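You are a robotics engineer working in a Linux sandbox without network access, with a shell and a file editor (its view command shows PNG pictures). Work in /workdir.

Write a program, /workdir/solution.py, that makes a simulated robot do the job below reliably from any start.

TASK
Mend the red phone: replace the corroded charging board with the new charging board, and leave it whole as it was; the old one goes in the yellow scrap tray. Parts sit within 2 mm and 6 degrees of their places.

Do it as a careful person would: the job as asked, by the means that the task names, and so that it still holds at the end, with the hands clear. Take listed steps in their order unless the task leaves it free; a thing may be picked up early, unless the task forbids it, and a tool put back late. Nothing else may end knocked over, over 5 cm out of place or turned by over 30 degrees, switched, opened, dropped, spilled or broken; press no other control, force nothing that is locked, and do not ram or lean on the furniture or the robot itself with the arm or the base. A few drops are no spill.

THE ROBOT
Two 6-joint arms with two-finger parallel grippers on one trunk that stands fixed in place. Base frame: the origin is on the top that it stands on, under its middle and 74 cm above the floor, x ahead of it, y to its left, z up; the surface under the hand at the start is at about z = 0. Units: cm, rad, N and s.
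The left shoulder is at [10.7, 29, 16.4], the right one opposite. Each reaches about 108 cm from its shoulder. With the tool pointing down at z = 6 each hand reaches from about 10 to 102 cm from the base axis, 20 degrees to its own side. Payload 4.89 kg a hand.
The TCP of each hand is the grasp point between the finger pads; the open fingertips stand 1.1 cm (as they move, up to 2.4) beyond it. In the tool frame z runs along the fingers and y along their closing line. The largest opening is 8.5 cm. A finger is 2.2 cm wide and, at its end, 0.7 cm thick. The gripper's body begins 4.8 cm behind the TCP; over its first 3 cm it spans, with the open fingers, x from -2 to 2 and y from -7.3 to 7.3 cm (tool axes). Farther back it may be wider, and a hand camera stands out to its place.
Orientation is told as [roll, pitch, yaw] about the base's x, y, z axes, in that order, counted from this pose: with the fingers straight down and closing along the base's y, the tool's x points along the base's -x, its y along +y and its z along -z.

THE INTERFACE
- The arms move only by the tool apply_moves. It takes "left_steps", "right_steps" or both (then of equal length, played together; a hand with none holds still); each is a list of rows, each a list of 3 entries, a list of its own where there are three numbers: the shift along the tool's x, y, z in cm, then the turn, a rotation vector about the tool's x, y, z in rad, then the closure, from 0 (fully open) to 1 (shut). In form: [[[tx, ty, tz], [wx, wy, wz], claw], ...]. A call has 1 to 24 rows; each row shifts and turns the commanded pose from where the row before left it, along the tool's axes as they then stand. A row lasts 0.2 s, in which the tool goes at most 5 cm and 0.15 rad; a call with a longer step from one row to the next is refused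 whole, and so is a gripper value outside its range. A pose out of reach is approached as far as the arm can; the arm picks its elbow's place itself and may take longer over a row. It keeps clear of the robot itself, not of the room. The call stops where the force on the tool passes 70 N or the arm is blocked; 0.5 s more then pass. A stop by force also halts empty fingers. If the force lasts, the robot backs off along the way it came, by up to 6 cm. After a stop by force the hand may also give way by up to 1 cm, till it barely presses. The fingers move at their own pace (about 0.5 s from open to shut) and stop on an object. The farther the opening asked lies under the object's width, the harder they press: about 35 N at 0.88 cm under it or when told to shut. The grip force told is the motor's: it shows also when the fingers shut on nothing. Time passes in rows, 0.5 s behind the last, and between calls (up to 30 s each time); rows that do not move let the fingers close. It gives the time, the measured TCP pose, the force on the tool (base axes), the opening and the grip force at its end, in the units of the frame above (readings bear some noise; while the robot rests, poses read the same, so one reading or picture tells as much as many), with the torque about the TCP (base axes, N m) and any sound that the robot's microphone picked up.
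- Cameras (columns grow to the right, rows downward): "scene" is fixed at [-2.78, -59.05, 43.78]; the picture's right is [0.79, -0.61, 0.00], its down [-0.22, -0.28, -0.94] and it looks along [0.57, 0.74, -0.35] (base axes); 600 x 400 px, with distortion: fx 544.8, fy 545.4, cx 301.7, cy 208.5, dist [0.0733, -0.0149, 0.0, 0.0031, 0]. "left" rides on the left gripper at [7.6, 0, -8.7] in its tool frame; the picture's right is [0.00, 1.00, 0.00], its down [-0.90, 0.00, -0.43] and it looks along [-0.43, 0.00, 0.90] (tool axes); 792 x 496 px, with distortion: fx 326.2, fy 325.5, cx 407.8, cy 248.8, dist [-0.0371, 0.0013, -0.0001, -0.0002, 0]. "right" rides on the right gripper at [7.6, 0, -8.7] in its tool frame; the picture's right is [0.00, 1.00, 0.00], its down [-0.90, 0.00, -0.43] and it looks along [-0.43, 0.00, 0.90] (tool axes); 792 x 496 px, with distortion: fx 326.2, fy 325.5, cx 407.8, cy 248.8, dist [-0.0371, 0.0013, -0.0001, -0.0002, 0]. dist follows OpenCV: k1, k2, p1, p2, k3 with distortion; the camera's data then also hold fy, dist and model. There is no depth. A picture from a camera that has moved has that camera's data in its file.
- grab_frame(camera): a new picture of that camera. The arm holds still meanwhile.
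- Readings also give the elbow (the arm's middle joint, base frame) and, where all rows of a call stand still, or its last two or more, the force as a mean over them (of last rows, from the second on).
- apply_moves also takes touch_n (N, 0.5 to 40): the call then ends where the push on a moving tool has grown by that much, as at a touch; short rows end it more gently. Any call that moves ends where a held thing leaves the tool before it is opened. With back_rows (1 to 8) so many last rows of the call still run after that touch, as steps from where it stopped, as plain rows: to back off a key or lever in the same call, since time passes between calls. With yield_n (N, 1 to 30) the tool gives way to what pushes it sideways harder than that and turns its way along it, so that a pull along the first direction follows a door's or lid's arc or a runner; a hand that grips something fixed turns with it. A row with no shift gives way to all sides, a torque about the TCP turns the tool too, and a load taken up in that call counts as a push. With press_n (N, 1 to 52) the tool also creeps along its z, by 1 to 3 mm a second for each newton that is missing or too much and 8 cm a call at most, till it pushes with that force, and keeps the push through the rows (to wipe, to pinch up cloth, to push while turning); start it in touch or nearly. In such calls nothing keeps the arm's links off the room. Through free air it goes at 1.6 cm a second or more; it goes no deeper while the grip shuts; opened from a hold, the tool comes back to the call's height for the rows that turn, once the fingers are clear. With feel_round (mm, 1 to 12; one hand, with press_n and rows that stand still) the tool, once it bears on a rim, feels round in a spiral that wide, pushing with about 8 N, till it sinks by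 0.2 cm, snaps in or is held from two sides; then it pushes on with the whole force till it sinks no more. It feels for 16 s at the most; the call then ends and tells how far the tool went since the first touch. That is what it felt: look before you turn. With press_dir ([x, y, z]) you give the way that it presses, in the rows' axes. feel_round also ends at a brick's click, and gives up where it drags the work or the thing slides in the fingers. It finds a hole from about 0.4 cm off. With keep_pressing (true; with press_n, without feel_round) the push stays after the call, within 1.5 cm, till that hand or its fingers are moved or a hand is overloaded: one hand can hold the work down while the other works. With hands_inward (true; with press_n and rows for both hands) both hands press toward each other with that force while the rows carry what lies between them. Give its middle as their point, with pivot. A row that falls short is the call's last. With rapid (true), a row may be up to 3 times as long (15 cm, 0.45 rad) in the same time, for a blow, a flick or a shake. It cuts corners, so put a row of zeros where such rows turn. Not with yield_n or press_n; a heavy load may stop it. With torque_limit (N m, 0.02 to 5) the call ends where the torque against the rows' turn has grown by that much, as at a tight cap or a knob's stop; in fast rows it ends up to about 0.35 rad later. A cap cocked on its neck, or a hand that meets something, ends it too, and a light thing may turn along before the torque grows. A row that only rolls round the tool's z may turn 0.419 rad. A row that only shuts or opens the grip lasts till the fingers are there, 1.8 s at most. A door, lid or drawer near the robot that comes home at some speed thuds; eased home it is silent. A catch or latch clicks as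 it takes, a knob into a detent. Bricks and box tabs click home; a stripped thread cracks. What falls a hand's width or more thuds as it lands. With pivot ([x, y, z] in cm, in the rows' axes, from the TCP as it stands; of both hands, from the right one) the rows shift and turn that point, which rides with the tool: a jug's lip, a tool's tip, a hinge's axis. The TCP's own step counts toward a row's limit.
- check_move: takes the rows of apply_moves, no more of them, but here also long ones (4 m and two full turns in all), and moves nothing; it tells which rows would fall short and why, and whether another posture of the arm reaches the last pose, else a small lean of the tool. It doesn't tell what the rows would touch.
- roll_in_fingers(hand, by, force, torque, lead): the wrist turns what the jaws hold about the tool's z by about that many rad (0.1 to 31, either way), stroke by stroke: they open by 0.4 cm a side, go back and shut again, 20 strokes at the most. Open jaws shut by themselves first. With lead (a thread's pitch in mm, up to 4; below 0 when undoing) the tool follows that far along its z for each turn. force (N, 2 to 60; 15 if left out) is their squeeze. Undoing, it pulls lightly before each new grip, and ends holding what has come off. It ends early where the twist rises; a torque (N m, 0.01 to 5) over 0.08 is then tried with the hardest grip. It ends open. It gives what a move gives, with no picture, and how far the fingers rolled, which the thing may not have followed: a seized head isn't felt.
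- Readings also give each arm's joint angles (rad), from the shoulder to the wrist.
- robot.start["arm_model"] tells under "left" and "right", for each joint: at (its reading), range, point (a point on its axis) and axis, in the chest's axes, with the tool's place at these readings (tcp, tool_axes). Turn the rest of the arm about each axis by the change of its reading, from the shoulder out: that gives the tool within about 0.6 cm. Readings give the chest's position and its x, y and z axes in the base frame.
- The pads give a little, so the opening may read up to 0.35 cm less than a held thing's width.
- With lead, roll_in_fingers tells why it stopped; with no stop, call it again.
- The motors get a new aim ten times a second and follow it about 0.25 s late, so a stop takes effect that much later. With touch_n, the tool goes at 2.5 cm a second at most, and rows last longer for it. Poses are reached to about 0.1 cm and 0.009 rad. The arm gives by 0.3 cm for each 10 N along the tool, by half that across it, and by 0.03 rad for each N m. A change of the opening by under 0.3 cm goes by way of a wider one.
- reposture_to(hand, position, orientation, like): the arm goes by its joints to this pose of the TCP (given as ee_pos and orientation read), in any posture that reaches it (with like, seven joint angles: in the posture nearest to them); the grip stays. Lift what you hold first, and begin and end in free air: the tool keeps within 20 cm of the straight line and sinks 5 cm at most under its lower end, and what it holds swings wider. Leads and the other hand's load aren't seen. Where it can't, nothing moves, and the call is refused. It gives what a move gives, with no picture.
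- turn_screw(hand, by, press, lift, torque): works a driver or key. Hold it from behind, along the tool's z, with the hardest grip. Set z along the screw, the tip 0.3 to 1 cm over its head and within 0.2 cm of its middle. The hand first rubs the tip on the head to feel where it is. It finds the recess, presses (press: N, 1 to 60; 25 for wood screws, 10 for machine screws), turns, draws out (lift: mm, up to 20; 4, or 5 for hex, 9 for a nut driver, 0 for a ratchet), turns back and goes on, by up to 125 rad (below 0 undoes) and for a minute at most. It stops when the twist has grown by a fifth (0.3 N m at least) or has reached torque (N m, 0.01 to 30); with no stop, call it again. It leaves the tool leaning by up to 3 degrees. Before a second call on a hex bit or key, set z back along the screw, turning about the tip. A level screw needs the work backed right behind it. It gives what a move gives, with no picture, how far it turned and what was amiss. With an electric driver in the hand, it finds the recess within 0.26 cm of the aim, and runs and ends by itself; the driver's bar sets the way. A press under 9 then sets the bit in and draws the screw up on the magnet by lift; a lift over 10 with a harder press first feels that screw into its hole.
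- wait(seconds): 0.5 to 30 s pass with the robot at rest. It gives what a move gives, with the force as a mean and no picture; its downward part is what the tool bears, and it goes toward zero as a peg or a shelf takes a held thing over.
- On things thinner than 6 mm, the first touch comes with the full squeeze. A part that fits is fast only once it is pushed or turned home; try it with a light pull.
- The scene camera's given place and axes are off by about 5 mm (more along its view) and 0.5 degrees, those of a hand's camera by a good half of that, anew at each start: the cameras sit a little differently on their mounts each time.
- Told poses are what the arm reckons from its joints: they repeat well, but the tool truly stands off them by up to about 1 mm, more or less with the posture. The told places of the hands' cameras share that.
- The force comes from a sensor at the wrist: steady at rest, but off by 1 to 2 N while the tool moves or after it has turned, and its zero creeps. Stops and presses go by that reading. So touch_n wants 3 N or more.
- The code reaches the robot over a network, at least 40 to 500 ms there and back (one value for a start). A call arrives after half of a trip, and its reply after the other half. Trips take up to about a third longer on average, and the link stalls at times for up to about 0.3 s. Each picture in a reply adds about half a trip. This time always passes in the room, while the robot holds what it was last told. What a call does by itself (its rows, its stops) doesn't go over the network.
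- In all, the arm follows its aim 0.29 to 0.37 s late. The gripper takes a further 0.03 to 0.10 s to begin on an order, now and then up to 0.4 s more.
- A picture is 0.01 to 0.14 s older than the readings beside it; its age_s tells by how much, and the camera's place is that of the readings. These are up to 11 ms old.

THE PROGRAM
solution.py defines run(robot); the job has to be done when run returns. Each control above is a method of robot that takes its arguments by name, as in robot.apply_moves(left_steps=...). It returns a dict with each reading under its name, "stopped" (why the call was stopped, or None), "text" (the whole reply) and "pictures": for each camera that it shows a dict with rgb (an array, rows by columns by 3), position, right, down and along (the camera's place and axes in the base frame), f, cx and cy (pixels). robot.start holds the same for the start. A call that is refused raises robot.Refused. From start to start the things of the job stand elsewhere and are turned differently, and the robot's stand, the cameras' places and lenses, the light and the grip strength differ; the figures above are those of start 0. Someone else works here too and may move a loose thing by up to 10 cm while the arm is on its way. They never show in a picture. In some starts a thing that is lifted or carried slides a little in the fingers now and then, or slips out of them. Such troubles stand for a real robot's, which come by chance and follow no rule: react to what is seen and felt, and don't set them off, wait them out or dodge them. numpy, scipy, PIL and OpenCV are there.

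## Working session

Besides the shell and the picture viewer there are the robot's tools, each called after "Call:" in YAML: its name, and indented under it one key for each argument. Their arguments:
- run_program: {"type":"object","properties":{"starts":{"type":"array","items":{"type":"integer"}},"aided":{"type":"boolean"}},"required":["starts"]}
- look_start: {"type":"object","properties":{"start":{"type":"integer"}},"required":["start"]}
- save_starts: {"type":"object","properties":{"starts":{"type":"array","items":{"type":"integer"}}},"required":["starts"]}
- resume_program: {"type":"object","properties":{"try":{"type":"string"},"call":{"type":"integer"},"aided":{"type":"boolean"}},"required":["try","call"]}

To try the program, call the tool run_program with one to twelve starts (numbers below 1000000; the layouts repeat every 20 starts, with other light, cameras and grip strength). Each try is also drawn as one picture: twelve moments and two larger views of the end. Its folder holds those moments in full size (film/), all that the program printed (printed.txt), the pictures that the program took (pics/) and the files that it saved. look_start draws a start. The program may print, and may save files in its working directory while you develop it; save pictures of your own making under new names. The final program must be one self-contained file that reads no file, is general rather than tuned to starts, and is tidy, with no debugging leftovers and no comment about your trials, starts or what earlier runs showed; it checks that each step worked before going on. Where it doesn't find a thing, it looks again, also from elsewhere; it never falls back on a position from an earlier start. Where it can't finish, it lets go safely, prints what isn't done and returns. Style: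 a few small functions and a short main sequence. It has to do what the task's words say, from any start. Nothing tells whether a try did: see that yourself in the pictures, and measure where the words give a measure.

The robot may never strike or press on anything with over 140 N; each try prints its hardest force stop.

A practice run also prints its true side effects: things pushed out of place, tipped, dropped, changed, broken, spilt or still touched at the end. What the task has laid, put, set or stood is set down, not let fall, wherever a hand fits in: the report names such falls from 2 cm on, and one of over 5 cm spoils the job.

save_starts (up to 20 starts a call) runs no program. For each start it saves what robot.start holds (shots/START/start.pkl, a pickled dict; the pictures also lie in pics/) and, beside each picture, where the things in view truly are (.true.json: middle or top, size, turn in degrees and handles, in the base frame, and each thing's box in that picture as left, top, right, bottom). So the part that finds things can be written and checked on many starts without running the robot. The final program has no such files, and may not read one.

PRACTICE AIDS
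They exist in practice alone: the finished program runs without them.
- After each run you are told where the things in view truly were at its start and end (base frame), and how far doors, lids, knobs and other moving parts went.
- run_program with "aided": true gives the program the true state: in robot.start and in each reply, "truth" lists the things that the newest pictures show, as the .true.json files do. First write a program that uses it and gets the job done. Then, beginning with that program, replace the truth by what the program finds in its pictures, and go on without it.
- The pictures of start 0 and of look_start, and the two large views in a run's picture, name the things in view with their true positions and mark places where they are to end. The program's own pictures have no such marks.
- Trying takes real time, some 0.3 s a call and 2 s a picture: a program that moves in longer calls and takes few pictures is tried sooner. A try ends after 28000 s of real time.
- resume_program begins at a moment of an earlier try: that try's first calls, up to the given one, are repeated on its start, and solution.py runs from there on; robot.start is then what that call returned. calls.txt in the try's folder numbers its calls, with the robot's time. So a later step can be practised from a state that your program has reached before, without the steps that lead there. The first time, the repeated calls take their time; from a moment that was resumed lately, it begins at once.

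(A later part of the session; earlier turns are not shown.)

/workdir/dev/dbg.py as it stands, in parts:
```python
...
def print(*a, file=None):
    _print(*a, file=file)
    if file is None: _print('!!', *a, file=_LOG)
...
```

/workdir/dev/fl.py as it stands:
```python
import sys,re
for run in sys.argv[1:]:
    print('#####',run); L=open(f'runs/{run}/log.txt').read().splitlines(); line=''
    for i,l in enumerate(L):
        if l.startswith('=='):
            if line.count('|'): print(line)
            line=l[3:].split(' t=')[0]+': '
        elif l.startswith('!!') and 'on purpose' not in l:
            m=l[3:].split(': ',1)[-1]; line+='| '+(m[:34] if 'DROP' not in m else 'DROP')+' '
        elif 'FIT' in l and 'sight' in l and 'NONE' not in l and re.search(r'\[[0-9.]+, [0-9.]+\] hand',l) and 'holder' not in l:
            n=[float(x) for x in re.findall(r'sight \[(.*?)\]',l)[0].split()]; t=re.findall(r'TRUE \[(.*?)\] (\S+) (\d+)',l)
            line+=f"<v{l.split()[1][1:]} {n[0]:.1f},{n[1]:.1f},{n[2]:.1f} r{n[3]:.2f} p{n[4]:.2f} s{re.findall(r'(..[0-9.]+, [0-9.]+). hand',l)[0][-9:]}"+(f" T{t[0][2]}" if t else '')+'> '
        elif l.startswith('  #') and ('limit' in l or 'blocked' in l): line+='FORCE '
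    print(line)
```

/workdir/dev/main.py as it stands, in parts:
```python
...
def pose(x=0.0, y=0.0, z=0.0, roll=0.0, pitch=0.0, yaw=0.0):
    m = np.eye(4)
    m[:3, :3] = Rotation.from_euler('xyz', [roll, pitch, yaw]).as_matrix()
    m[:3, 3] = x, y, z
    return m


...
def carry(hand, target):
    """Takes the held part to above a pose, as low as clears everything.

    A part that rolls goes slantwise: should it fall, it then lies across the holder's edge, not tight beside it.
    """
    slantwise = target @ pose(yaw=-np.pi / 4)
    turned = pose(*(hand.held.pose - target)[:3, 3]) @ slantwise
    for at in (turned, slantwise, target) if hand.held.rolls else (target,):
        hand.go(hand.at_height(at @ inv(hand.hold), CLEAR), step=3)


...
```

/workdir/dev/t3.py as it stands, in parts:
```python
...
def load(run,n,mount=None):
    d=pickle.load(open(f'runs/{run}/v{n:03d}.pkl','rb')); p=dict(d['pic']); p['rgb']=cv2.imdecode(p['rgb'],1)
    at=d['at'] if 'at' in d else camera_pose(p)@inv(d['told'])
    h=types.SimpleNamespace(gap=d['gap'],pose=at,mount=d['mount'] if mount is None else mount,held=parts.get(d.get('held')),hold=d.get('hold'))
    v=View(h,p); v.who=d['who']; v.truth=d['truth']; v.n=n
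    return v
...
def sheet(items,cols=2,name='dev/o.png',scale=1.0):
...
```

Call:
run_program:
  starts: [7,14,3,10,1]
  aided: true

```text
start 7: the program ran to its end; ended at 389 s after 258 calls; force stops 0; side effects: none; picture: runs/033_start7/film.png
truly, at the start (base frame, cm): new charging board middle [27.8, -4.5, 1.7], turned -90.0 degrees; red back shell middle [38.8, 18.5, 3.9], turned -90.0 degrees; fix scrap top [43.8, -11.5, 1.2], turned -90.0 degrees; yellow scrap tray middle [43.8, -11.5, 1.9], turned -90.0 degrees; phone repair leaflet middle [64.6, 23.0, 13.3], turned -90.0 degrees; clamped phone middle [38.8, 18.5, 2.3], turned -90.0 degrees; green repair board middle [36.8, 18.5, 0.8], turned -90.0 degrees
truly, at the end (base frame, cm): new charging board middle [27.8, -4.5, 1.7], turned -90.0 degrees; brown flex strip middle [44.4, 12.2, 2.6], turned -140.0 degrees; black speaker module middle [47.7, 33.2, 1.1], turned -90.0 degrees; silver connector cover middle [38.8, 5.4, 1.1], turned -89.0 degrees; grey charging coil middle [49.9, 18.8, 1.3], turned -87.0 degrees; red back shell middle [38.8, 40.5, 2.3], turned -90.0 degrees; corroded charging board middle [38.8, 24.6, 3.0], turned -90.0 degrees; fix scrap top [43.8, -11.5, 1.2], turned -90.0 degrees; clamped phone middle [38.8, 18.5, 2.3], turned -90.0 degrees; green repair board middle [36.8, 18.5, 0.8], turned -90.0 degrees; yellow scrap tray middle [43.8, -11.5, 1.9], turned -90.0 degrees; phone repair leaflet middle [64.6, 23.0, 13.3], turned -90.0 degrees
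flex strip: dropped on purpose
flex strip: the fingers came down on something
flex strip: the fingers did not close on it
flex strip: the fingers came down on something
flex strip: the arm did not get there
flex strip: the arm did not get there
flex strip: the arm did not get there
flex strip: the arm did not get there
flex strip: the arm did not get there
flex strip: the arm did not get there
flex strip: the arm did not get there
flex strip: the arm did not get there
flex strip: the arm did not get there
flex strip: the arm did not get there
flex strip: the arm did not get there
flex strip: the arm did not get there
Stopped: the flex strip gave trouble 16 times. Not done:
  take out (flex strip)
  put in (flex strip)
  take out (flex strip)
  put in (flex strip)
  take out (flex strip)
  put in (flex strip)
  take out (flex strip)
  put in (flex strip)
END t 388.4

start 14: the program ran to its end; ended at 1460 s after 924 calls; force stops 0; side effects: none; picture: runs/033_start14/film.png
truly, at the start (base frame, cm): new charging board middle [22.8, -9.5, 1.7], turned -90.0 degrees; red back shell middle [33.8, 13.5, 3.9], turned -90.0 degrees; fix scrap top [38.8, -16.5, 1.2], turned -90.0 degrees; phone repair leaflet middle [59.0, 13.5, 13.3], turned -90.0 degrees; yellow scrap tray middle [38.8, -16.5, 1.9], turned -90.0 degrees; clamped phone middle [33.8, 13.5, 2.3], turned -90.0 degrees; green repair board middle [31.8, 13.5, 0.8], turned -90.0 degrees
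truly, at the end (base frame, cm): new charging board middle [22.8, -9.5, 1.7], turned -90.0 degrees; brown flex strip middle [33.8, 13.8, 3.3], turned -90.0 degrees; black speaker module middle [31.4, 29.2, 1.1], turned -90.0 degrees; silver connector cover middle [32.1, 0.4, 1.1], turned -90.0 degrees; grey charging coil middle [44.6, 13.9, 1.3], turned -89.0 degrees; red back shell middle [40.1, 34.9, 2.3], turned -90.0 degrees; corroded charging board middle [33.8, 19.6, 3.0], turned -90.0 degrees; fix scrap top [38.8, -16.5, 1.2], turned -90.0 degrees; clamped phone middle [33.8, 13.5, 2.3], turned -90.0 degrees; green repair board middle [31.8, 13.5, 0.8], turned -90.0 degrees; phone repair leaflet middle [59.0, 13.5, 13.3], turned -90.0 degrees; yellow scrap tray middle [38.8, -16.5, 1.9], turned -90.0 degrees
flex strip: dropped on purpose
flex strip: dropped on purpose
flex strip: the fingers came down on something
flex strip: the fingers came down on something
flex strip: the fingers did not close on it
flex strip: the arm did not get there
flex strip: dropped on purpose
flex strip: dropped on purpose
flex strip: the fingers came down on something
flex strip: it lies askew in the fingers
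flex strip: dropped on purpose
flex strip: dropped on purpose
flex strip: the fingers came down on something
flex strip: it lies askew in the fingers
flex strip: dropped on purpose
flex strip: it had rolled over, and was given a quarter turn
flex strip: it had rolled over, and was given a quarter turn
flex strip: the flex strip is not where it was expected
flex strip: dropped on purpose
flex strip: it had rolled over, and was given a quarter turn
flex strip: it had rolled over, and was given a quarter turn
END t 1459.8

start 3: the program ran to its end; ended at 1482 s after 947 calls; force stops 0; side effects: none; picture: runs/033_start3/film.png
truly, at the start (base frame, cm): new charging board middle [27.8, -9.5, 1.7], turned -90.0 degrees; red back shell middle [38.8, 13.5, 3.9], turned -90.0 degrees; fix scrap top [43.8, -16.5, 1.2], turned -90.0 degrees; yellow scrap tray middle [43.8, -16.5, 1.9], turned -90.0 degrees; phone repair leaflet middle [64.6, 10.5, 13.3], turned -91.0 degrees; clamped phone middle [38.8, 13.5, 2.3], turned -90.0 degrees; green repair board middle [36.8, 13.5, 0.8], turned -90.0 degrees
truly, at the end (base frame, cm): new charging board middle [27.8, -9.5, 1.7], turned -90.0 degrees; brown flex strip middle [38.8, 13.8, 3.3], turned -90.0 degrees; black speaker module middle [36.6, 29.2, 1.1], turned -90.0 degrees; silver connector cover middle [38.8, 0.5, 1.1], turned -90.0 degrees; grey charging coil middle [49.5, 13.8, 1.3], turned -90.0 degrees; red back shell middle [45.0, 34.9, 2.3], turned -90.0 degrees; corroded charging board middle [38.8, 19.7, 3.0], turned -90.0 degrees; fix scrap top [43.8, -16.5, 1.2], turned -90.0 degrees; clamped phone middle [38.8, 13.5, 2.3], turned -90.0 degrees; green repair board middle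 [36.8, 13.5, 0.8], turned -90.0 degrees; phone repair leaflet middle [64.6, 10.5, 13.3], turned -91.0 degrees; yellow scrap tray middle [43.8, -16.5, 1.9], turned -90.0 degrees
flex strip: dropped on purpose
flex strip: it slipped out of the fingers
flex strip: dropped on purpose
flex strip: the fingers did not close on it
flex strip: it had rolled over, and was given a quarter turn
flex strip: it had rolled over, and was given a quarter turn
flex strip: dropped on purpose
flex strip: dropped on purpose
flex strip: dropped on purpose
flex strip: the fingers came down on something
flex strip: dropped on purpose
flex strip: it had rolled over, and was given a quarter turn
flex strip: it had rolled over, and was given a quarter turn
flex strip: dropped on purpose
flex strip: the fingers came down on something
flex strip: dropped on purpose
flex strip: it had rolled over, and was given a quarter turn
flex strip: it had rolled over, and was given a quarter turn
flex strip: it had rolled over, and was given a quarter turn
END t 1482.1

start 10: the program ran to its end; ended at 1233 s after 908 calls; force stops 0; side effects: none; picture: runs/033_start10/film.png
truly, at the start (base frame, cm): new charging board middle [22.8, -4.5, 1.7], turned -90.0 degrees; red back shell middle [33.8, 18.5, 3.9], turned -90.0 degrees; fix scrap top [38.8, -11.5, 1.2], turned -90.0 degrees; yellow scrap tray middle [38.8, -11.5, 1.9], turned -90.0 degrees; phone repair leaflet middle [59.5, 15.4, 13.3], turned -91.0 degrees; clamped phone middle [33.8, 18.5, 2.3], turned -90.0 degrees; green repair board middle [31.8, 18.5, 0.8], turned -90.0 degrees
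truly, at the end (base frame, cm): new charging board middle [22.8, -4.5, 1.7], turned -90.0 degrees; brown flex strip middle [33.8, 18.8, 3.3], turned -90.0 degrees; black speaker module middle [42.8, 35.8, 1.1], turned -90.0 degrees; silver connector cover middle [33.9, 5.5, 1.1], turned -90.0 degrees; grey charging coil middle [44.7, 18.8, 1.3], turned -89.0 degrees; red back shell middle [33.8, 40.5, 2.3], turned -90.0 degrees; corroded charging board middle [33.8, 24.6, 3.0], turned -90.0 degrees; clamped phone middle [33.8, 18.5, 2.3], turned -90.0 degrees; green repair board middle [31.8, 18.5, 0.8], turned -90.0 degrees; phone repair leaflet middle [59.5, 15.4, 13.3], turned -91.0 degrees; yellow scrap tray middle [38.8, -11.5, 1.9], turned -90.0 degrees
flex strip: dropped on purpose
flex strip: the fingers came down on something
flex strip: dropped on purpose
flex strip: the fingers came down on something
flex strip: the fingers did not close on it
flex strip: the fingers came down on something
flex strip: the arm did not get there
flex strip: dropped on purpose
flex strip: the fingers did not close on it
flex strip: it had rolled over, and was given a quarter turn
flex strip: it had rolled over, and was given a quarter turn
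flex strip: dropped on purpose
flex strip: the fingers came down on something
flex strip: it lies askew in the fingers
flex strip: dropped on purpose
flex strip: dropped on purpose
flex strip: dropped on purpose
flex strip: dropped on purpose
flex strip: the fingers came down on something
flex strip: it lies askew in the fingers
END t 1232.5

start 1: the program ran to its end; ended at 1355 s after 966 calls; force stops 0; side effects: none; picture: runs/033_start1/film.png
truly, at the start (base frame, cm): new charging board middle [22.8, -14.5, 1.7], turned -90.0 degrees; red back shell middle [33.8, 8.5, 3.9], turned -90.0 degrees; fix scrap top [35.2, -13.8, 1.2], turned -175.0 degrees; phone repair leaflet middle [59.6, 9.2, 13.3], turned -91.0 degrees; yellow scrap tray middle [35.2, -13.8, 1.9], turned -175.0 degrees; clamped phone middle [33.8, 8.5, 2.3], turned -90.0 degrees; green repair board middle [31.8, 8.5, 0.8], turned -90.0 degrees
truly, at the end (base frame, cm): new charging board middle [22.8, -14.5, 1.7], turned -90.0 degrees; brown flex strip middle [33.8, 8.8, 3.3], turned -90.0 degrees; black speaker module middle [31.4, 24.1, 1.1], turned -90.0 degrees; silver connector cover middle [33.9, -4.8, 1.1], turned -90.0 degrees; grey charging coil middle [44.5, 8.9, 1.3], turned -90.0 degrees; red back shell middle [40.0, 29.9, 2.3], turned -90.0 degrees; corroded charging board middle [33.8, 14.6, 3.0], turned -90.0 degrees; fix scrap top [35.2, -13.8, 1.2], turned -175.0 degrees; clamped phone middle [33.8, 8.5, 2.3], turned -90.0 degrees; green repair board middle [31.8, 8.5, 0.8], turned -90.0 degrees; phone repair leaflet middle [59.6, 9.2, 13.3], turned -91.0 degrees; yellow scrap tray middle [35.2, -13.8, 1.9], turned -175.0 degrees
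flex strip: dropped on purpose
flex strip: dropped on purpose
flex strip: dropped on purpose
flex strip: dropped on purpose
flex strip: it had rolled over, and was given a quarter turn
flex strip: it had rolled over, and was given a quarter turn
flex strip: it had rolled over, and was given a quarter turn
flex strip: dropped on purpose
flex strip: the fingers did not close on it
flex strip: the fingers did not close on it
flex strip: it had rolled over, and was given a quarter turn
flex strip: it had rolled over, and was given a quarter turn
flex strip: dropped on purpose
flex strip: the fingers came down on something
flex strip: it lies askew in the fingers
flex strip: dropped on purpose
flex strip: the fingers came down on something
flex strip: dropped on purpose
flex strip: it had rolled over, and was given a quarter turn
flex strip: it had rolled over, and was given a quarter turn
flex strip: it had rolled over, and was given a quarter turn
END t 1355.2
```

```bash
cd /workdir; python3 dev/fl.py 033_start7 | cut -c1-700; grep -n "FIT v5[3-9]\|#2[2-4][0-9] " runs/033_start7/log.txt | cut -c1-330 | tail -28; for r in 14 10; do grep -n -B4 -A3 "did not get" runs/033_start$r/log.txt | cut -c1-300; done
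```

```text
##### 033_start7
take_out flex strip: | DROP <v34 42.0,16.2,3.4 r0.21 p-0.19 s.89, 0.93 T14> | the fingers came down on something <v40 42.0,16.2,3.4 r0.21 p-0.20 s.91, 0.93 T14> | the fingers did not close on it <v47 42.3,15.8,3.3 r0.21 p-0.12 s.89, 0.93 T12> | the fingers came down on something <v53 42.3,15.8,3.3 r0.21 p-0.12 s.88, 0.95 T12> | the arm did not get there | the arm did not get there | the arm did not get there | the arm did not get there | the arm did not get there | the arm did not get there | the arm did not get there | the arm did not get there | the arm did not get there | the arm did not get there | the arm did not get there | the arm did not get there | the flex strip gave trouble 16 tim
184: FIT v55 phone holder take_out/survey/confirm [38.843 18.509  1.78   0.    -0.     0.001] [0.82] hand [-0.288  1.392 -8.194 -0.002] TRUE [38.8, 18.5, 2.3] -90.0 0 0.1s
185:  #221 338.5 take_out/pick/go n=15 [38.33, 14.13, 7.46] [-0.136, -0.213, -2.773] F [0.1, 0.2, -0.1] gap 1.69 0.1  
186: FIT v56 flex strip take_out/pick/confirm [42.22  15.83   3.276 -0.211  0.124 -1.228] [0.76] hand [-0.234 -5.027 -3.18   0.004] TRUE [42.1, 15.8, 3.0] -159.0 12 0.1s
187:  #224 341.6 take_out/pick/settle/go n=1 [38.55, 14.02, 7.34] [-0.134, -0.215, -2.775] F [-0.4, 0.2, -0.2] gap 1.69 0.1  
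188:  #225 345.2 take_out/pick/feel_down n=13 [38.26, 14.11, 5.99] [-0.134, -0.215, -2.775] F [0.1, -0.2, 0.0] gap 1.69 0.1  
190:  #226 346.3 take_out/pick n=1 [38.25, 14.13, 6.22] [-0.135, -0.213, -2.775] F [0.3, 0.0, 0.4] gap 1.69 0.0  
191: FIT v57 flex strip take_out/pick/confirm [42.236 15.863  3.286 -0.21   0.123 -1.229] [0.74] hand [-0.075 -4.869 -1.935  0.004] TRUE [42.1, 15.8, 3.0] -159.0 12 0.1s
192:  #229 350.3 take_out/pick/grip/fingers n=3 [38.26, 14.12, 6.2] [-0.135, -0.211, -2.775] F [0.4, 0.4, 0.3] gap 1.33 28.6  
193:  #230 352.5 take_out/pick/rise/go n=6 [38.23, 14.1, 9.14] [-0.135, -0.211, -2.775] F [0.4, -0.3, 0.1] gap 1.33 28.8  
194:  #231 354.3 take_out/park/carry/carry/go n=4 [38.68, 12.75, 7.33] [-0.025, -0.028, -2.409] F [0.2, -0.1, 1.0] gap 1.3 27.8  
195:  #232 355.6 take_out/park/carry/carry/go n=4 [39.12, 11.97, 7.33] [-0.018, -0.021, -2.421] F [0.1, -0.3, 0.5] gap 1.3 27.6  
197:  #233 356.7 park/carry/carry/go n=1 [39.1, 11.98, 7.31] [-0.018, -0.021, -2.421] F [0.3, -0.6, 0.3] gap 1.3 28.0  
198:  #234 358.0 park/carry/carry/go n=3 [39.39, 11.44, 7.33] [-0.005, -0.021, -2.43] F [0.2, -0.3, 0.4] gap 1.3 27.8  
200:  #235 359.1 park/carry/carry/go n=1 [39.4, 11.4, 7.34] [-0.005, -0.021, -2.43] F [0.1, -0.3, 0.5] gap 1.3 27.5  
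201:  #236 360.2 park/carry/carry/go n=3 [39.7, 10.93, 7.32] [0.0, -0.014, -2.43] F [0.0, -0.2, 0.4] gap 1.3 27.7  
203:  #237 361.4 park/carry/carry/go n=1 [39.68, 10.94, 7.3] [0.0, -0.014, -2.43] F [0.2, -0.1, 0.3] gap 1.3 28.3  
204:  #238 362.5 park/carry/carry/go n=3 [39.8, 10.69, 7.3] [0.007, -0.02, -2.438] F [0.1, -0.3, 0.3] gap 1.3 28.2  
206:  #239 363.6 park/carry/carry/go n=1 [39.78, 10.68, 7.29] [0.012, -0.014, -2.438] F [0.1, -0.1, 0.6] gap 1.3 27.8  
207:  #240 364.8 park/carry/carry/go n=3 [39.89, 10.48, 7.29] [0.012, -0.012, -2.438] F [-0.2, 0.0, 0.7] gap 1.3 27.8  
209:  #241 366.0 park/carry/carry/go n=1 [39.89, 10.49, 7.28] [0.012, -0.012, -2.438] F [0.1, -0.5, 0.9] gap 1.3 27.9  
210:  #242 367.1 park/carry/carry/go n=3 [40.09, 10.28, 7.26] [0.012, -0.014, -2.438] F [0.1, -0.4, 0.6] gap 1.3 28.2  
212:  #243 368.3 park/carry/carry/go n=1 [39.96, 10.3, 7.25] [0.013, -0.012, -2.438] F [0.2, -0.3, 0.5] gap 1.3 28.0  
213:  #244 369.4 park/carry/carry/go n=3 [40.18, 10.09, 7.25] [0.012, -0.014, -2.438] F [-0.1, 0.3, 0.3] gap 1.3 28.5  
215:  #245 370.7 park/carry/carry/go n=1 [40.07, 10.11, 7.25] [0.025, -0.012, -2.438] F [-0.3, 0.0, 0.4] gap 1.3 27.6  
216:  #246 371.9 park/carry/carry/go n=3 [40.19, 9.91, 7.22] [0.024, -0.012, -2.44] F [0.2, -0.2, 0.5] gap 1.3 28.0  
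218:  #247 373.0 park/carry/carry/go n=1 [40.18, 9.91, 7.21] [0.024, -0.012, -2.438] F [0.0, 0.0, 1.0] gap 1.3 27.9  
219:  #248 374.1 park/carry/carry/go n=2 [40.28, 9.81, 7.24] [0.025, -0.012, -2.447] F [0.2, -0.1, 0.6] gap 1.3 27.7  
221:  #249 375.2 park/carry/carry/go n=1 [40.27, 9.81, 7.24] [0.025, -0.012, -2.447] F [-0.2, -0.1, 0.6] gap 1.3 27.4  
245-  #288 430.9 put_in/pick/grip/fingers n=3 [39.03, 0.33, 3.45] [-0.002, 0.0, -2.155] F [0.0, 0.2, -0.1] gap 1.27 33.8  
246-  #289 433.5 put_in/pick/rise/go n=8 [38.97, 0.35, 7.12] [-0.002, 0.0, -2.155] F [0.5, -0.5, -0.2] gap 1.27 33.4  
247-  #290 434.9 put_in/carry/carry/go n=2 [38.25, 1.0, 7.11] [0.0, 0.0, -2.356] F [0.0, -0.6, -0.1] gap 1.27 33.2  
248-  #291 436.2 put_in/carry/carry/go n=5 [36.8, 2.68, 7.2] [-0.009, 0.003, -2.347] F [0.8, -0.1, -0.2] gap 1.27 33.3  
249:!! flex strip: the arm did not get there
250-  #292 437.3 park/carry/carry/go n=1 [36.79, 2.69, 7.16] [-0.009, 0.003, -2.347] F [0.5, -0.3, -0.3] gap 1.27 33.3  
251-  #293 438.7 park/carry/carry/go n=2 [39.03, 0.05, 7.15] [-0.01, 0.003, -2.347] F [0.1, 0.2, 0.3] gap 1.27 33.2  
252-  #294 441.1 park/carry/carry/go n=7 [42.53, -1.31, 7.16] [-0.003, 0.003, -1.562] F [-0.2, -0.2, -0.4] gap 1.27 33.8  
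263-  #311 403.3 put_in/pick/grip/fingers n=3 [39.6, 8.46, 4.69] [-0.34, -0.122, -1.792] F [0.5, -0.6, -1.0] gap 1.32 23.6  
264-  #312 405.7 put_in/pick/rise/go n=8 [39.62, 8.46, 8.39] [-0.34, -0.122, -1.792] F [0.2, -0.2, -1.5] gap 1.32 23.6  
265-  #313 407.5 put_in/carry/carry/go n=5 [37.04, 9.45, 7.36] [-0.049, -0.023, -2.273] F [2.7, -1.8, 0.4] gap 1.32 23.3  
266-  #314 408.5 put_in/carry/carry/go n=3 [36.78, 9.67, 7.34] [-0.049, -0.023, -2.273] F [2.8, -2.0, -0.5] gap 1.32 23.6  
267:!! flex strip: the arm did not get there
268-  #315 409.5 park/carry/carry/go n=1 [36.84, 9.56, 7.35] [-0.049, -0.023, -2.273] F [2.0, -1.6, -0.2] gap 1.32 23.7  
269-  #316 410.8 park/carry/carry/go n=2 [39.15, 4.95, 7.24] [-0.003, -0.011, -2.342] F [2.4, -2.1, -0.5] gap 1.32 23.6  
270-  #317 412.8 park/carry/carry/go n=6 [42.4, 3.72, 7.32] [0.0, -0.005, -1.58] F [1.9, -1.1, -1.4] gap 1.32 23.6  
```

```bash
cd /workdir && python3 - <<'E'
import pickle
s=pickle.load(open('shots/0/start.pkl','rb'))
import json
print(json.dumps(s['arm_model']['right'],default=lambda x:x.tolist())[:1500])
E
grep -n "^23[0-3]" runs/033_start7/calls.txt | cut -c1-600
```

```text
{"at": [0.36687, 0.21276, 0.0, 1.31179, 1.52385, 1.57115, 0.36757], "range": [[-2.96706, 2.96706], [-1.65806, 1.95477], [0.0, 0.0], [0.03491, 2.86234], [-1.15192, 4.76475], [-2.96706, 2.96706], [-3.05433, 3.05433]], "point": [[6.0, -42.0, 0.0], [1.05, -29.12, 0.0], [1.05, -29.12, 0.0], [14.13, -38.13, 41.55], [50.68, -24.08, 43.36], [46.12, -12.23, 43.36], [55.45, -8.65, 33.35]], "axis": [[0.0, 0.0, 1.0], [-0.3586, 0.9335, 0.0], [0.0, 0.0, 0.0], [-0.3586, 0.9335, 0.0], [0.3586, -0.9335, 0.0], [-0.9335, -0.3586, 0.0007], [-0.0006, -0.0005, -1.0]], "slides": [false, false, false, false, false, false, false], "tcp": [55.44, -8.66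, 19.14], "tool_axes": [[-1.0, 0.0008, 0.0006], [0.0008, 1.0, -0.0005], [-0.0006, -0.0005, -1.0]]}
230:230 352.5 s apply_moves
231:231 354.3 s apply_moves
232:232 355.6 s apply_moves
233:233 356.7 s apply_moves
```

```bash
cd /workdir && python3 - <<'E'
s=open('dev/main.py').read()
a="slantwise = target @ pose(yaw=-np.pi / 4)\n"
assert s.count(a)==1
s=s.replace(a,"slantwise = target @ pose(yaw=-np.copysign(np.pi / 4, hand.hold[0, 0]))      # toward the wrist's middle\n")
open('dev/main.py','w').write(s)
h=open('dev/flexdrop.py').read()
h=h.replace("pose(yaw=-np.pi / 4)","pose(yaw=-np.copysign(np.pi / 4, hand.hold[0, 0]))")
open('dev/flexdrop.py','w').write(h)
E
cat dev/drop.py; cat dev/main.py dev/dbg.py dev/drop.py > solution.py && python3 -c "import ast;ast.parse(open('solution.py').read())"
```

```text
# ================= practice only: deliberate drops
_P = 0.6
_carry = carry
_dropped = set()
def carry(hand, target):
    if 'rng' not in _S: _S['rng'] = np.random.default_rng(int(hand.robot.start['pictures']['right']['rgb'].sum()) % 100003)
    rng = _S['rng']; key = (_who().split('/')[0], hand.held.name)
    if key not in _dropped and key[0] != 'park':
        _dropped.add(key)
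        if rng.random() < _P:
            a, b = numbers(hand.aim), numbers(hand.at_height(target @ inv(hand.hold), CLEAR)); d = b - a
            d[5] = (d[5] + np.pi) % (2 * np.pi) - np.pi
            n = int(max(norm(d[:3]) / 3, abs(d[5]) / 0.13)) + 1; f = rng.random(); k = int(f * n)
            path = [(pose(*(a + d * f * (i + 1) / (k + 1))), hand.claw) for i in range(k + 1)]
            w = hand.width; hand.held.pose = path[-1][0] @ hand.hold; part, hand.held = hand.held, None
            hand.send(path[:-1] + [(path[-1][0], 1 - (w + 0.8) / 8.5)])
            hand.send([(hand.aim, 1 - (w + 0.8) / 8.5)])
            _log('!! DROP', key, round(f, 2), numbers(part.pose))
            raise Mishap('dropped on purpose')
    return _carry(hand, target)
```

Call:
run_program:
  starts: [0,8,9,11,12,14]
  aided: true

```text
start 0: the program ran to its end; ended at 891 s after 687 calls; force stops 0; side effects: none; picture: runs/034_start0/film.png
truly, at the start (base frame, cm): new charging board middle [27.8, -9.5, 1.7], turned -90.0 degrees; red back shell middle [38.8, 13.5, 3.9], turned -90.0 degrees; fix scrap top [42.2, -5.8, 1.2], turned 80.0 degrees; phone repair leaflet middle [64.2, 11.9, 13.3], turned -90.0 degrees; yellow scrap tray middle [42.2, -5.8, 1.9], turned 80.0 degrees; clamped phone middle [38.8, 13.5, 2.3], turned -90.0 degrees
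truly, at the end (base frame, cm): new charging board middle [27.8, -9.5, 1.7], turned -90.0 degrees; brown flex strip middle [43.6, 11.5, 2.4], turned -93.0 degrees; black speaker module middle [36.0, 29.1, 1.1], turned -90.0 degrees; silver connector cover middle [34.4, 0.5, 1.1], turned -90.0 degrees; grey charging coil middle [49.4, 14.0, 1.3], turned -90.0 degrees; red back shell middle [44.8, 34.9, 2.3], turned -90.0 degrees; corroded charging board middle [38.8, 19.6, 3.0], turned -90.0 degrees; fix scrap top [42.2, -5.8, 1.2], turned 80.0 degrees; clamped phone middle [38.8, 13.5, 2.3], turned -90.0 degrees; green repair board middle [36.8, 13.5, 0.8], turned -90.0 degrees; phone repair leaflet middle [64.2, 11.9, 13.3], turned -90.0 degrees; yellow scrap tray middle [42.2, -5.8, 1.9], turned 80.0 degrees
back shell: dropped on purpose
coil: dropped on purpose
coil: the fingers came down on something
connector cover: dropped on purpose
speaker: dropped on purpose
speaker: the fingers came down on something
speaker: the fingers did not close on it
flex strip: dropped on purpose
flex strip: the fingers did not close on it
flex strip: the fingers did not close on it
flex strip: the fingers did not close on it
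flex strip: the fingers did not close on it
flex strip: the fingers did not close on it
flex strip: the fingers did not close on it
flex strip: the fingers did not close on it
flex strip: the fingers did not close on it
flex strip: the fingers did not close on it
flex strip: the fingers did not close on it
flex strip: the fingers did not close on it
flex strip: the arm cannot take up that pose
flex strip: the fingers did not close on it
flex strip: the fingers did not close on it
flex strip: the fingers did not close on it
Stopped: the flex strip gave trouble 16 times. Not done:
  take out (flex strip)
  scrap (corroded board)
  put in (new board)
  put in (flex strip)
  put in (speaker)
  put in (connector cover)
  put in (coil)
  put in (back shell)
  check tray (corroded board)
END t 891.1

start 8: the program ran to its end; ended at 826 s after 639 calls; force stops 0; side effects: none; picture: runs/034_start8/film.png
truly, at the start (base frame, cm): new charging board middle [22.8, -4.5, 1.7], turned -90.0 degrees; red back shell middle [33.8, 18.5, 3.9], turned -90.0 degrees; fix scrap top [24.1, -12.8, 1.2], turned -9.0 degrees; phone repair leaflet middle [59.6, 17.6, 13.3], turned -89.0 degrees; clamped phone middle [33.8, 18.5, 2.3], turned -90.0 degrees; yellow scrap tray middle [24.1, -12.8, 1.9], turned -9.0 degrees; green repair board middle [31.8, 18.5, 0.8], turned -90.0 degrees
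truly, at the end (base frame, cm): red back shell middle [33.8, 18.5, 3.9], turned -90.0 degrees; corroded charging board middle [24.3, -12.8, 1.4], turned -99.0 degrees; fix scrap top [24.1, -12.8, 1.2], turned -9.0 degrees; yellow scrap tray middle [24.1, -12.8, 1.9], turned -9.0 degrees; clamped phone middle [33.8, 18.5, 2.3], turned -90.0 degrees; green repair board middle [31.8, 18.5, 0.8], turned -90.0 degrees
back shell: dropped on purpose
coil: dropped on purpose
coil: it slipped out of the fingers
connector cover: dropped on purpose
corroded board: dropped on purpose
flex strip: dropped on purpose
speaker: dropped on purpose
coil: the fingers came down on something
coil: it lies askew in the fingers
back shell: dropped on purpose
END t 825.6

start 9: the program ran to its end; ended at 648 s after 471 calls; force stops 0; side effects: none; picture: runs/034_start9/film.png
truly, at the start (base frame, cm): new charging board middle [27.8, -9.5, 1.7], turned -90.0 degrees; red back shell middle [38.8, 13.5, 3.9], turned -90.0 degrees; fix scrap top [38.8, -10.8, 1.2], turned -95.0 degrees; phone repair leaflet middle [64.0, 13.5, 13.3], turned -90.0 degrees; yellow scrap tray middle [38.8, -10.8, 1.9], turned -95.0 degrees; clamped phone middle [38.8, 13.5, 2.3], turned -90.0 degrees; green repair board middle [36.8, 13.5, 0.8], turned -90.0 degrees
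truly, at the end (base frame, cm): new charging board middle [27.8, -9.5, 1.7], turned -90.0 degrees; brown flex strip middle [38.8, 13.8, 3.3], turned -90.0 degrees; black speaker module middle [37.6, 25.5, 1.8], turned -90.0 degrees; silver connector cover middle [40.7, 0.5, 1.1], turned -90.0 degrees; grey charging coil middle [49.5, 13.8, 1.3], turned -90.0 degrees; red back shell middle [44.9, 34.7, 2.3], turned -90.0 degrees; corroded charging board middle [38.8, 19.6, 3.0], turned -90.0 degrees; fix scrap top [38.8, -10.8, 1.2], turned -95.0 degrees; clamped phone middle [38.8, 13.5, 2.3], turned -90.0 degrees; green repair board middle [36.8, 13.5, 0.8], turned -90.0 degrees; phone repair leaflet middle [64.0, 13.5, 13.3], turned -90.0 degrees; yellow scrap tray middle [38.8, -10.8, 1.9], turned -95.0 degrees
speaker: dropped on purpose
speaker: the fingers came down on something
speaker: the fingers came down on something
speaker: the fingers came down on something
speaker: the fingers came down on something
speaker: the fingers came down on something
speaker: the fingers came down on something
speaker: the fingers came down on something
speaker: the fingers came down on something
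speaker: the fingers came down on something
speaker: the fingers came down on something
speaker: the fingers came down on something
speaker: the fingers came down on something
speaker: the fingers came down on something
speaker: the fingers came down on something
speaker: the fingers came down on something
Stopped: the speaker gave trouble 16 times. Not done:
  take out (speaker)
  take out (flex strip)
  scrap (corroded board)
  put in (new board)
  put in (flex strip)
  put in (speaker)
  put in (connector cover)
  put in (coil)
  put in (back shell)
  check tray (corroded board)
END t 648.4

start 11: the program ran to its end; ended at 1400 s after 945 calls; force stops 0; side effects: none; picture: runs/034_start11/film.png
truly, at the start (base frame, cm): new charging board middle [22.8, -14.5, 1.7], turned -90.0 degrees; red back shell middle [33.8, 8.5, 3.9], turned -90.0 degrees; fix scrap top [34.3, -14.1, 1.2], turned -104.0 degrees; phone repair leaflet middle [59.7, 10.9, 13.3], turned -91.0 degrees; yellow scrap tray middle [34.3, -14.1, 1.9], turned -104.0 degrees; clamped phone middle [33.8, 8.5, 2.3], turned -90.0 degrees; green repair board middle [31.8, 8.5, 0.8], turned -90.0 degrees
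truly, at the end (base frame, cm): new charging board middle [34.3, 14.6, 3.0], turned -91.0 degrees; brown flex strip middle [34.1, 8.8, 3.3], turned -92.0 degrees; black speaker module middle [34.2, 14.6, 3.6], turned -91.0 degrees; silver connector cover middle [34.0, -3.4, 1.1], turned -90.0 degrees; grey charging coil middle [44.5, 8.7, 1.3], turned -90.0 degrees; red back shell middle [33.7, 30.5, 2.3], turned -90.0 degrees; corroded charging board middle [34.3, -14.1, 1.4], turned 166.0 degrees; fix scrap top [34.3, -14.1, 1.2], turned -104.0 degrees; clamped phone middle [34.1, 8.5, 2.3], turned -91.0 degrees; yellow scrap tray middle [34.3, -14.1, 1.9], turned -104.0 degrees; green repair board middle [31.8, 8.5, 0.8], turned -90.0 degrees; phone repair leaflet middle [59.7, 10.9, 13.3], turned -91.0 degrees
back shell: dropped on purpose
connector cover: dropped on purpose
speaker: dropped on purpose
flex strip: dropped on purpose
flex strip: the fingers did not close on it
flex strip: it had rolled over, and was given a quarter turn
flex strip: it had rolled over, and was given a quarter turn
flex strip: it had rolled over, and was given a quarter turn
speaker: dropped on purpose
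speaker: the arm did not get there
speaker: it lies askew in the fingers
connector cover: dropped on purpose
connector cover: the arm did not get there
connector cover: the arm did not get there
connector cover: the fingers came down on something
connector cover: the arm did not get there
connector cover: the arm did not get there
connector cover: the arm did not get there
connector cover: the fingers came down on something
connector cover: the arm did not get there
connector cover: the arm did not get there
connector cover: the arm did not get there
connector cover: the fingers came down on something
connector cover: the arm did not get there
connector cover: the fingers came down on something
connector cover: the arm did not get there
connector cover: the arm did not get there
Stopped: the connector cover gave trouble 16 times. Not done:
  put in (connector cover)
  put in (coil)
  put in (back shell)
  check tray (corroded board)
END t 1400.3

start 12: the program ran to its end; ended at 1416 s after 948 calls; force stops 0; side effects: none; picture: runs/034_start12/film.png
truly, at the start (base frame, cm): new charging board middle [22.8, -9.5, 1.7], turned -90.0 degrees; red back shell middle [33.8, 13.5, 3.9], turned -90.0 degrees; fix scrap top [38.8, -16.5, 1.2], turned -90.0 degrees; phone repair leaflet middle [59.0, 13.5, 13.3], turned -90.0 degrees; yellow scrap tray middle [38.8, -16.5, 1.9], turned -90.0 degrees; clamped phone middle [33.8, 13.5, 2.3], turned -90.0 degrees; green repair board middle [31.8, 13.5, 0.8], turned -90.0 degrees
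truly, at the end (base frame, cm): red back shell middle [33.8, 13.5, 3.9], turned -90.0 degrees; corroded charging board middle [38.8, -16.5, 1.4], turned -180.0 degrees; fix scrap top [38.8, -16.5, 1.2], turned -90.0 degrees; yellow scrap tray middle [38.8, -16.5, 1.9], turned -90.0 degrees; clamped phone middle [33.8, 13.5, 2.3], turned -90.0 degrees; green repair board middle [31.8, 13.5, 0.8], turned -90.0 degrees; phone repair leaflet middle [59.0, 13.5, 13.3], turned -90.0 degrees
coil: dropped on purpose
connector cover: dropped on purpose
speaker: dropped on purpose
speaker: the speaker is not where it was expected
flex strip: dropped on purpose
corroded board: dropped on purpose
corroded board: the fingers did not close on it
corroded board: it slipped out of the fingers
corroded board: the fingers came down on something
new board: dropped on purpose
new board: it lies askew in the fingers
flex strip: dropped on purpose
flex strip: the fingers came down on something
flex strip: it lies askew in the fingers
speaker: dropped on purpose
connector cover: dropped on purpose
back shell: dropped on purpose
back shell: it lies askew in the fingers
END t 1416.2

start 14: the program ran to its end; ended at 1260 s after 848 calls; force stops 0; side effects: none; picture: runs/034_start14/film.png
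truly, at the start (base frame, cm): new charging board middle [22.8, -9.5, 1.7], turned -90.0 degrees; red back shell middle [33.8, 13.5, 3.9], turned -90.0 degrees; fix scrap top [38.8, -16.5, 1.2], turned -90.0 degrees; phone repair leaflet middle [59.0, 13.5, 13.3], turned -90.0 degrees; yellow scrap tray middle [38.8, -16.5, 1.9], turned -90.0 degrees; clamped phone middle [33.8, 13.5, 2.3], turned -90.0 degrees; green repair board middle [31.8, 13.5, 0.8], turned -90.0 degrees
truly, at the end (base frame, cm): red back shell middle [34.2, 13.6, 3.9], turned -89.0 degrees; corroded charging board middle [38.9, -16.4, 1.4], turned -180.0 degrees; fix scrap top [38.8, -16.5, 1.2], turned -90.0 degrees; yellow scrap tray middle [38.8, -16.5, 1.9], turned -90.0 degrees; clamped phone middle [34.2, 13.6, 2.3], turned -89.0 degrees; green repair board middle [31.8, 13.5, 0.8], turned -90.0 degrees; phone repair leaflet middle [59.0, 13.5, 13.3], turned -90.0 degrees
back shell: dropped on purpose
speaker: dropped on purpose
speaker: the fingers came down on something
speaker: the fingers came down on something
speaker: the fingers came down on something
flex strip: it slipped out of the fingers
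flex strip: the fingers came down on something
flex strip: the fingers did not close on it
flex strip: the arm cannot take up that pose
flex strip: the arm cannot take up that pose
corroded board: dropped on purpose
corroded board: the fingers came down on something
corroded board: the fingers did not close on it
flex strip: it is not seen in the fingers as it was taken
flex strip: it slipped out of the fingers
speaker: dropped on purpose
connector cover: dropped on purpose
connector cover: it lies askew in the fingers
END t 1260.3
```

```bash
cd /workdir; for r in 0 9 11; do python3 dev/fl.py 034_start$r | tail -1 | cut -c1-520; done; grep -n "FEEL\|FIT.*speaker.*pick" runs/034_start9/log.txt | tail -8 | cut -c1-220;  grep -n "FEEL\|FIT.*flex.*\(pick\|sight\)\|grip/" runs/034_start0/log.txt | tail -12 | cut -c1-220; for r in 0 9 11; do grep "FIT.*sight" runs/034_start$r/log.txt | tail -1 | cut -c1-60; done
```

```text
take_out flex strip: | DROP <v87 43.6,11.5,3.0 r0.09 p0.04 s.68, 0.64 T180> | the fingers did not close on it <v92 43.6,11.4,2.9 r0.12 p0.02 s.71, 0.69 T180> | the fingers did not close on it <v97 43.6,11.4,2.4 r-0.01 p0.01 s.63, 0.63 T180> | the fingers did not close on it <v102 43.6,11.4,2.9 r0.13 p0.02 s.72, 0.68 T180> | the fingers did not close on it <v107 43.6,11.4,2.9 r0.13 p0.02 s.72, 0.66 T180> | the fingers did not close on it <v112 43.6,11.4,2.9 r0.14 p0.01 s.72, 0.65 T180> | the fingers did not close on
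take_out speaker: | DROP <v35 37.6,25.6,2.0 r-0.48 p0.01 s.73, 0.76 T28> | the fingers came down on something <v41 37.5,25.6,2.1 r-0.50 p0.00 s0.75, 0.8 T28> | the fingers came down on something <v47 37.6,25.6,2.1 r-0.49 p0.01 s.76, 0.77 T28> | the fingers came down on something <v53 37.5,25.6,2.0 r-0.49 p0.00 s.75, 0.75 T28> | the fingers came down on something <v59 37.5,25.6,2.0 r-0.49 p0.00 s.74, 0.75 T28> | the fingers came down on something <v65 37.5,25.6,2.0 r-0.49 p0.00 s.75, 0.76 T28> | the fingers came dow
put_in connector cover: | DROP <v138 34.0,-3.4,1.3 r-0.02 p0.01 s.65, 0.65 T0> | the arm did not get there <v144 34.0,-3.4,1.3 r-0.03 p0.01 s.65, 0.65 T0> | the arm did not get there <v150 34.0,-3.4,1.3 r-0.03 p-0.00 s.68, 0.65 T0> | the fingers came down on something <v156 34.0,-3.4,1.4 r-0.03 p-0.00 s.65, 0.65 T0> | the arm did not get there <v162 34.0,-3.4,1.3 r0.01 p0.00 s.67, 0.67 T0> | the arm did not get there <v168 34.0,-3.4,1.3 r-0.03 p0.00 s.67, 0.65 T0> | the arm did not get there <v174 34.0,-3.4,1.3 r-0
318: FIT v104 speaker take_out/pick/confirm [37.531 25.628  2.045 -0.479  0.003 -0.002] [0.78] hand [ 1.688 -0.076 -5.566 -0.079] TRUE [37.6, 25.5, 1.8] -90.0 28 0.1s
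322:   FEEL from [-0.003  0.001  1.837  0.009  0.001  0.004] to [-0.041  0.038  1.028]
335: FIT v110 speaker take_out/pick/confirm [37.563 25.629  2.083 -0.484  0.007  0.003] [0.71] hand [-0.045  1.475 -4.672 -0.084] TRUE [37.6, 25.5, 1.8] -90.0 28 0.1s
339:   FEEL from [ 0.053 -0.018  1.878 -0.    -0.003 -0.002] to [ 0.066 -0.034  1.274]
352: FIT v116 speaker take_out/pick/confirm [37.552 25.621  2.068 -0.479  0.    -0.   ] [0.81] hand [-1.704  0.081 -5.5   -0.083] TRUE [37.6, 25.5, 1.8] -90.0 28 0.1s
356:   FEEL from [ 0.003 -0.003  1.855 -0.005  0.004  0.   ] to [0.007 0.007 1.018]
370: FIT v122 speaker take_out/pick/confirm [37.546 25.654  2.051 -0.487 -0.001 -0.001] [0.8] hand [ 0.025 -1.458 -4.593 -0.089] TRUE [37.6, 25.5, 1.8] -90.0 28 0.1s
375:   FEEL from [-0.055 -0.046  1.874 -0.002  0.004  0.007] to [-0.025 -0.013  1.285]
530:  #640 829.1 take_out/turn_over/pinch/grip/fingers n=3 [43.85, 16.07, 5.38] [-0.004, -0.124, 1.513] F [-0.4, 0.1, 0.5] gap 0.0 28.2  
531:  #641 830.3 take_out/turn_over/pinch/grip/fingers n=1 [43.86, 16.07, 5.38] [-0.004, -0.124, 1.513] F [-0.7, 0.0, 0.1] gap 1.68 0.0  
535: FIT v150 flex strip take_out/on_mat/locate/sight [43.565 11.056  2.727  0.035  0.024 -0.054] [0.74] hand [ -0.019   1.808 -17.657   0.038] TRUE [43.6, 11.5, 2.4] -93.0 180 0.5s
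538: FIT v152 flex strip take_out/on_mat/locate/sight [43.592 11.246  2.716 -0.026  0.032 -0.055] [0.65, 0.69] hand [ 0.029 -4.405 -9.927 -0.023] TRUE [43.6, 11.5, 2.4] -93.0 180 0.7s
547:   FEEL from [ 0.043 -0.031  1.802 -0.004 -0.002  0.003] to [0.112 0.003 1.252]
549:  #663 856.7 take_out/turn_over/pinch/grip/fingers n=3 [43.44, 6.41, 5.7] [-0.002, 0.004, 1.519] F [-0.2, 0.7, 0.7] gap 0.0 28.7  
550:  #664 857.9 take_out/turn_over/pinch/grip/fingers n=1 [43.44, 6.41, 5.7] [-0.002, 0.004, 1.519] F [-0.5, 0.3, 0.8] gap 1.68 0.1  
554: FIT v155 flex strip take_out/on_mat/locate/sight [43.565 11.271  3.589  0.131 -0.014 -0.058] [0.7] hand [  0.146   2.177 -16.852   0.126] TRUE [43.6, 11.5, 2.4] -93.0 180 0.7s
557: FIT v157 flex strip take_out/on_mat/locate/sight [43.614 11.401  2.919  0.13   0.012 -0.054] [0.71, 0.68] hand [ 0.023 -4.458 -9.769  0.125] TRUE [43.6, 11.5, 2.4] -93.0 180 0.9s
565:   FEEL from [-0.007  0.263  1.805  0.006 -0.003  0.002] to [0.051 0.099 0.142]
567:  #685 887.7 take_out/turn_over/pinch/grip/fingers n=3 [43.89, 16.06, 5.39] [-0.002, -0.136, 1.517] F [-0.4, 1.0, 0.4] gap 0.0 28.0  
568:  #686 889.3 take_out/turn_over/pinch/grip/fingers n=1 [43.89, 16.07, 5.39] [-0.002, -0.136, 1.517] F [-0.5, 0.5, 0.4] gap 1.68 0.1  
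 FIT v157 flex strip take_out/on_mat/locate/sight [43.614 11
 FIT v119 speaker take_out/on_mat/locate/sight [37.539 25.61
 FIT v222 connector cover put_in/locate/sight [34.004 -3.367
```

```bash
cd /workdir && python3 - <<'E'
import sys; sys.path.insert(0,'dev')
from t3 import *
sheet([('034_start0',157),('034_start9',119),('034_start11',222),('034_start9',110)],2)
E
grep -n -B2 "did not get" runs/034_start11/log.txt | cut -c1-220 | sed -n 1,16p
```

```text
478- FIT v114 speaker put_in/pick/confirm [40.552 23.159  1.322 -0.    -0.    -0.017] [0.75] hand [ 0.091  0.051 -5.198 -0.   ] TRUE [40.5, 23.1, 1.1] -91.0 0 0.2s
479-  #548 837.6 put_in/pick/settle/go n=3 [40.54, 23.19, 4.25] [0.005, 0.0, 1.546] F [-0.2, -0.4, 1.6] gap 6.35 0.9  stopped in row 3 (right hand): TOUCH
480:!! speaker: the arm did not get there
--
562- FIT v139 connector cover put_in/pick/confirm [34.009 -3.367  1.352 -0.     0.    -0.008] [0.64] hand [-0.092 -0.136 -5.428  0.002] TRUE [34.0, -3.4, 1.1] -90.0 0 0.1s
563-  #649 980.2 put_in/pick/settle/go n=3 [34.09, -3.2, 4.09] [-0.002, 0.0, 1.567] F [0.2, -0.3, 1.5] gap 5.16 0.4  stopped in row 3 (right hand): TOUCH
564:!! connector cover: the arm did not get there
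--
576- FIT v145 connector cover put_in/pick/confirm [34.037 -3.44   1.39  -0.    -0.    -0.005] [0.66] hand [ 0.052 -0.014 -5.72  -0.002] TRUE [34.0, -3.4, 1.1] -90.0 0 0.1s
577-  #669 1007.2 put_in/pick/settle/go n=3 [34.08, -3.33, 5.8] [0.005, -0.002, -0.004] F [0.3, -0.1, 0.4] gap 2.55 0.7  stopped in row 3 (right hand): TOUCH
578:!! connector cover: the arm did not get there
--
609- FIT v157 connector cover put_in/pick/confirm [33.898 -3.413  1.296 -0.    -0.    -0.012] [0.76] hand [ 0.027  0.092 -5.854  0.002] TRUE [34.0, -3.4, 1.1] -90.0 0 0.1s
610-  #713 1073.8 put_in/pick/settle/go n=3 [33.98, -3.31, 5.82] [0.0, 0.0, 3.124] F [0.9, -0.2, 0.9] gap 2.12 0.2  stopped in row 3 (right hand): TOUCH
611:!! connector cover: the arm did not get there
--
```

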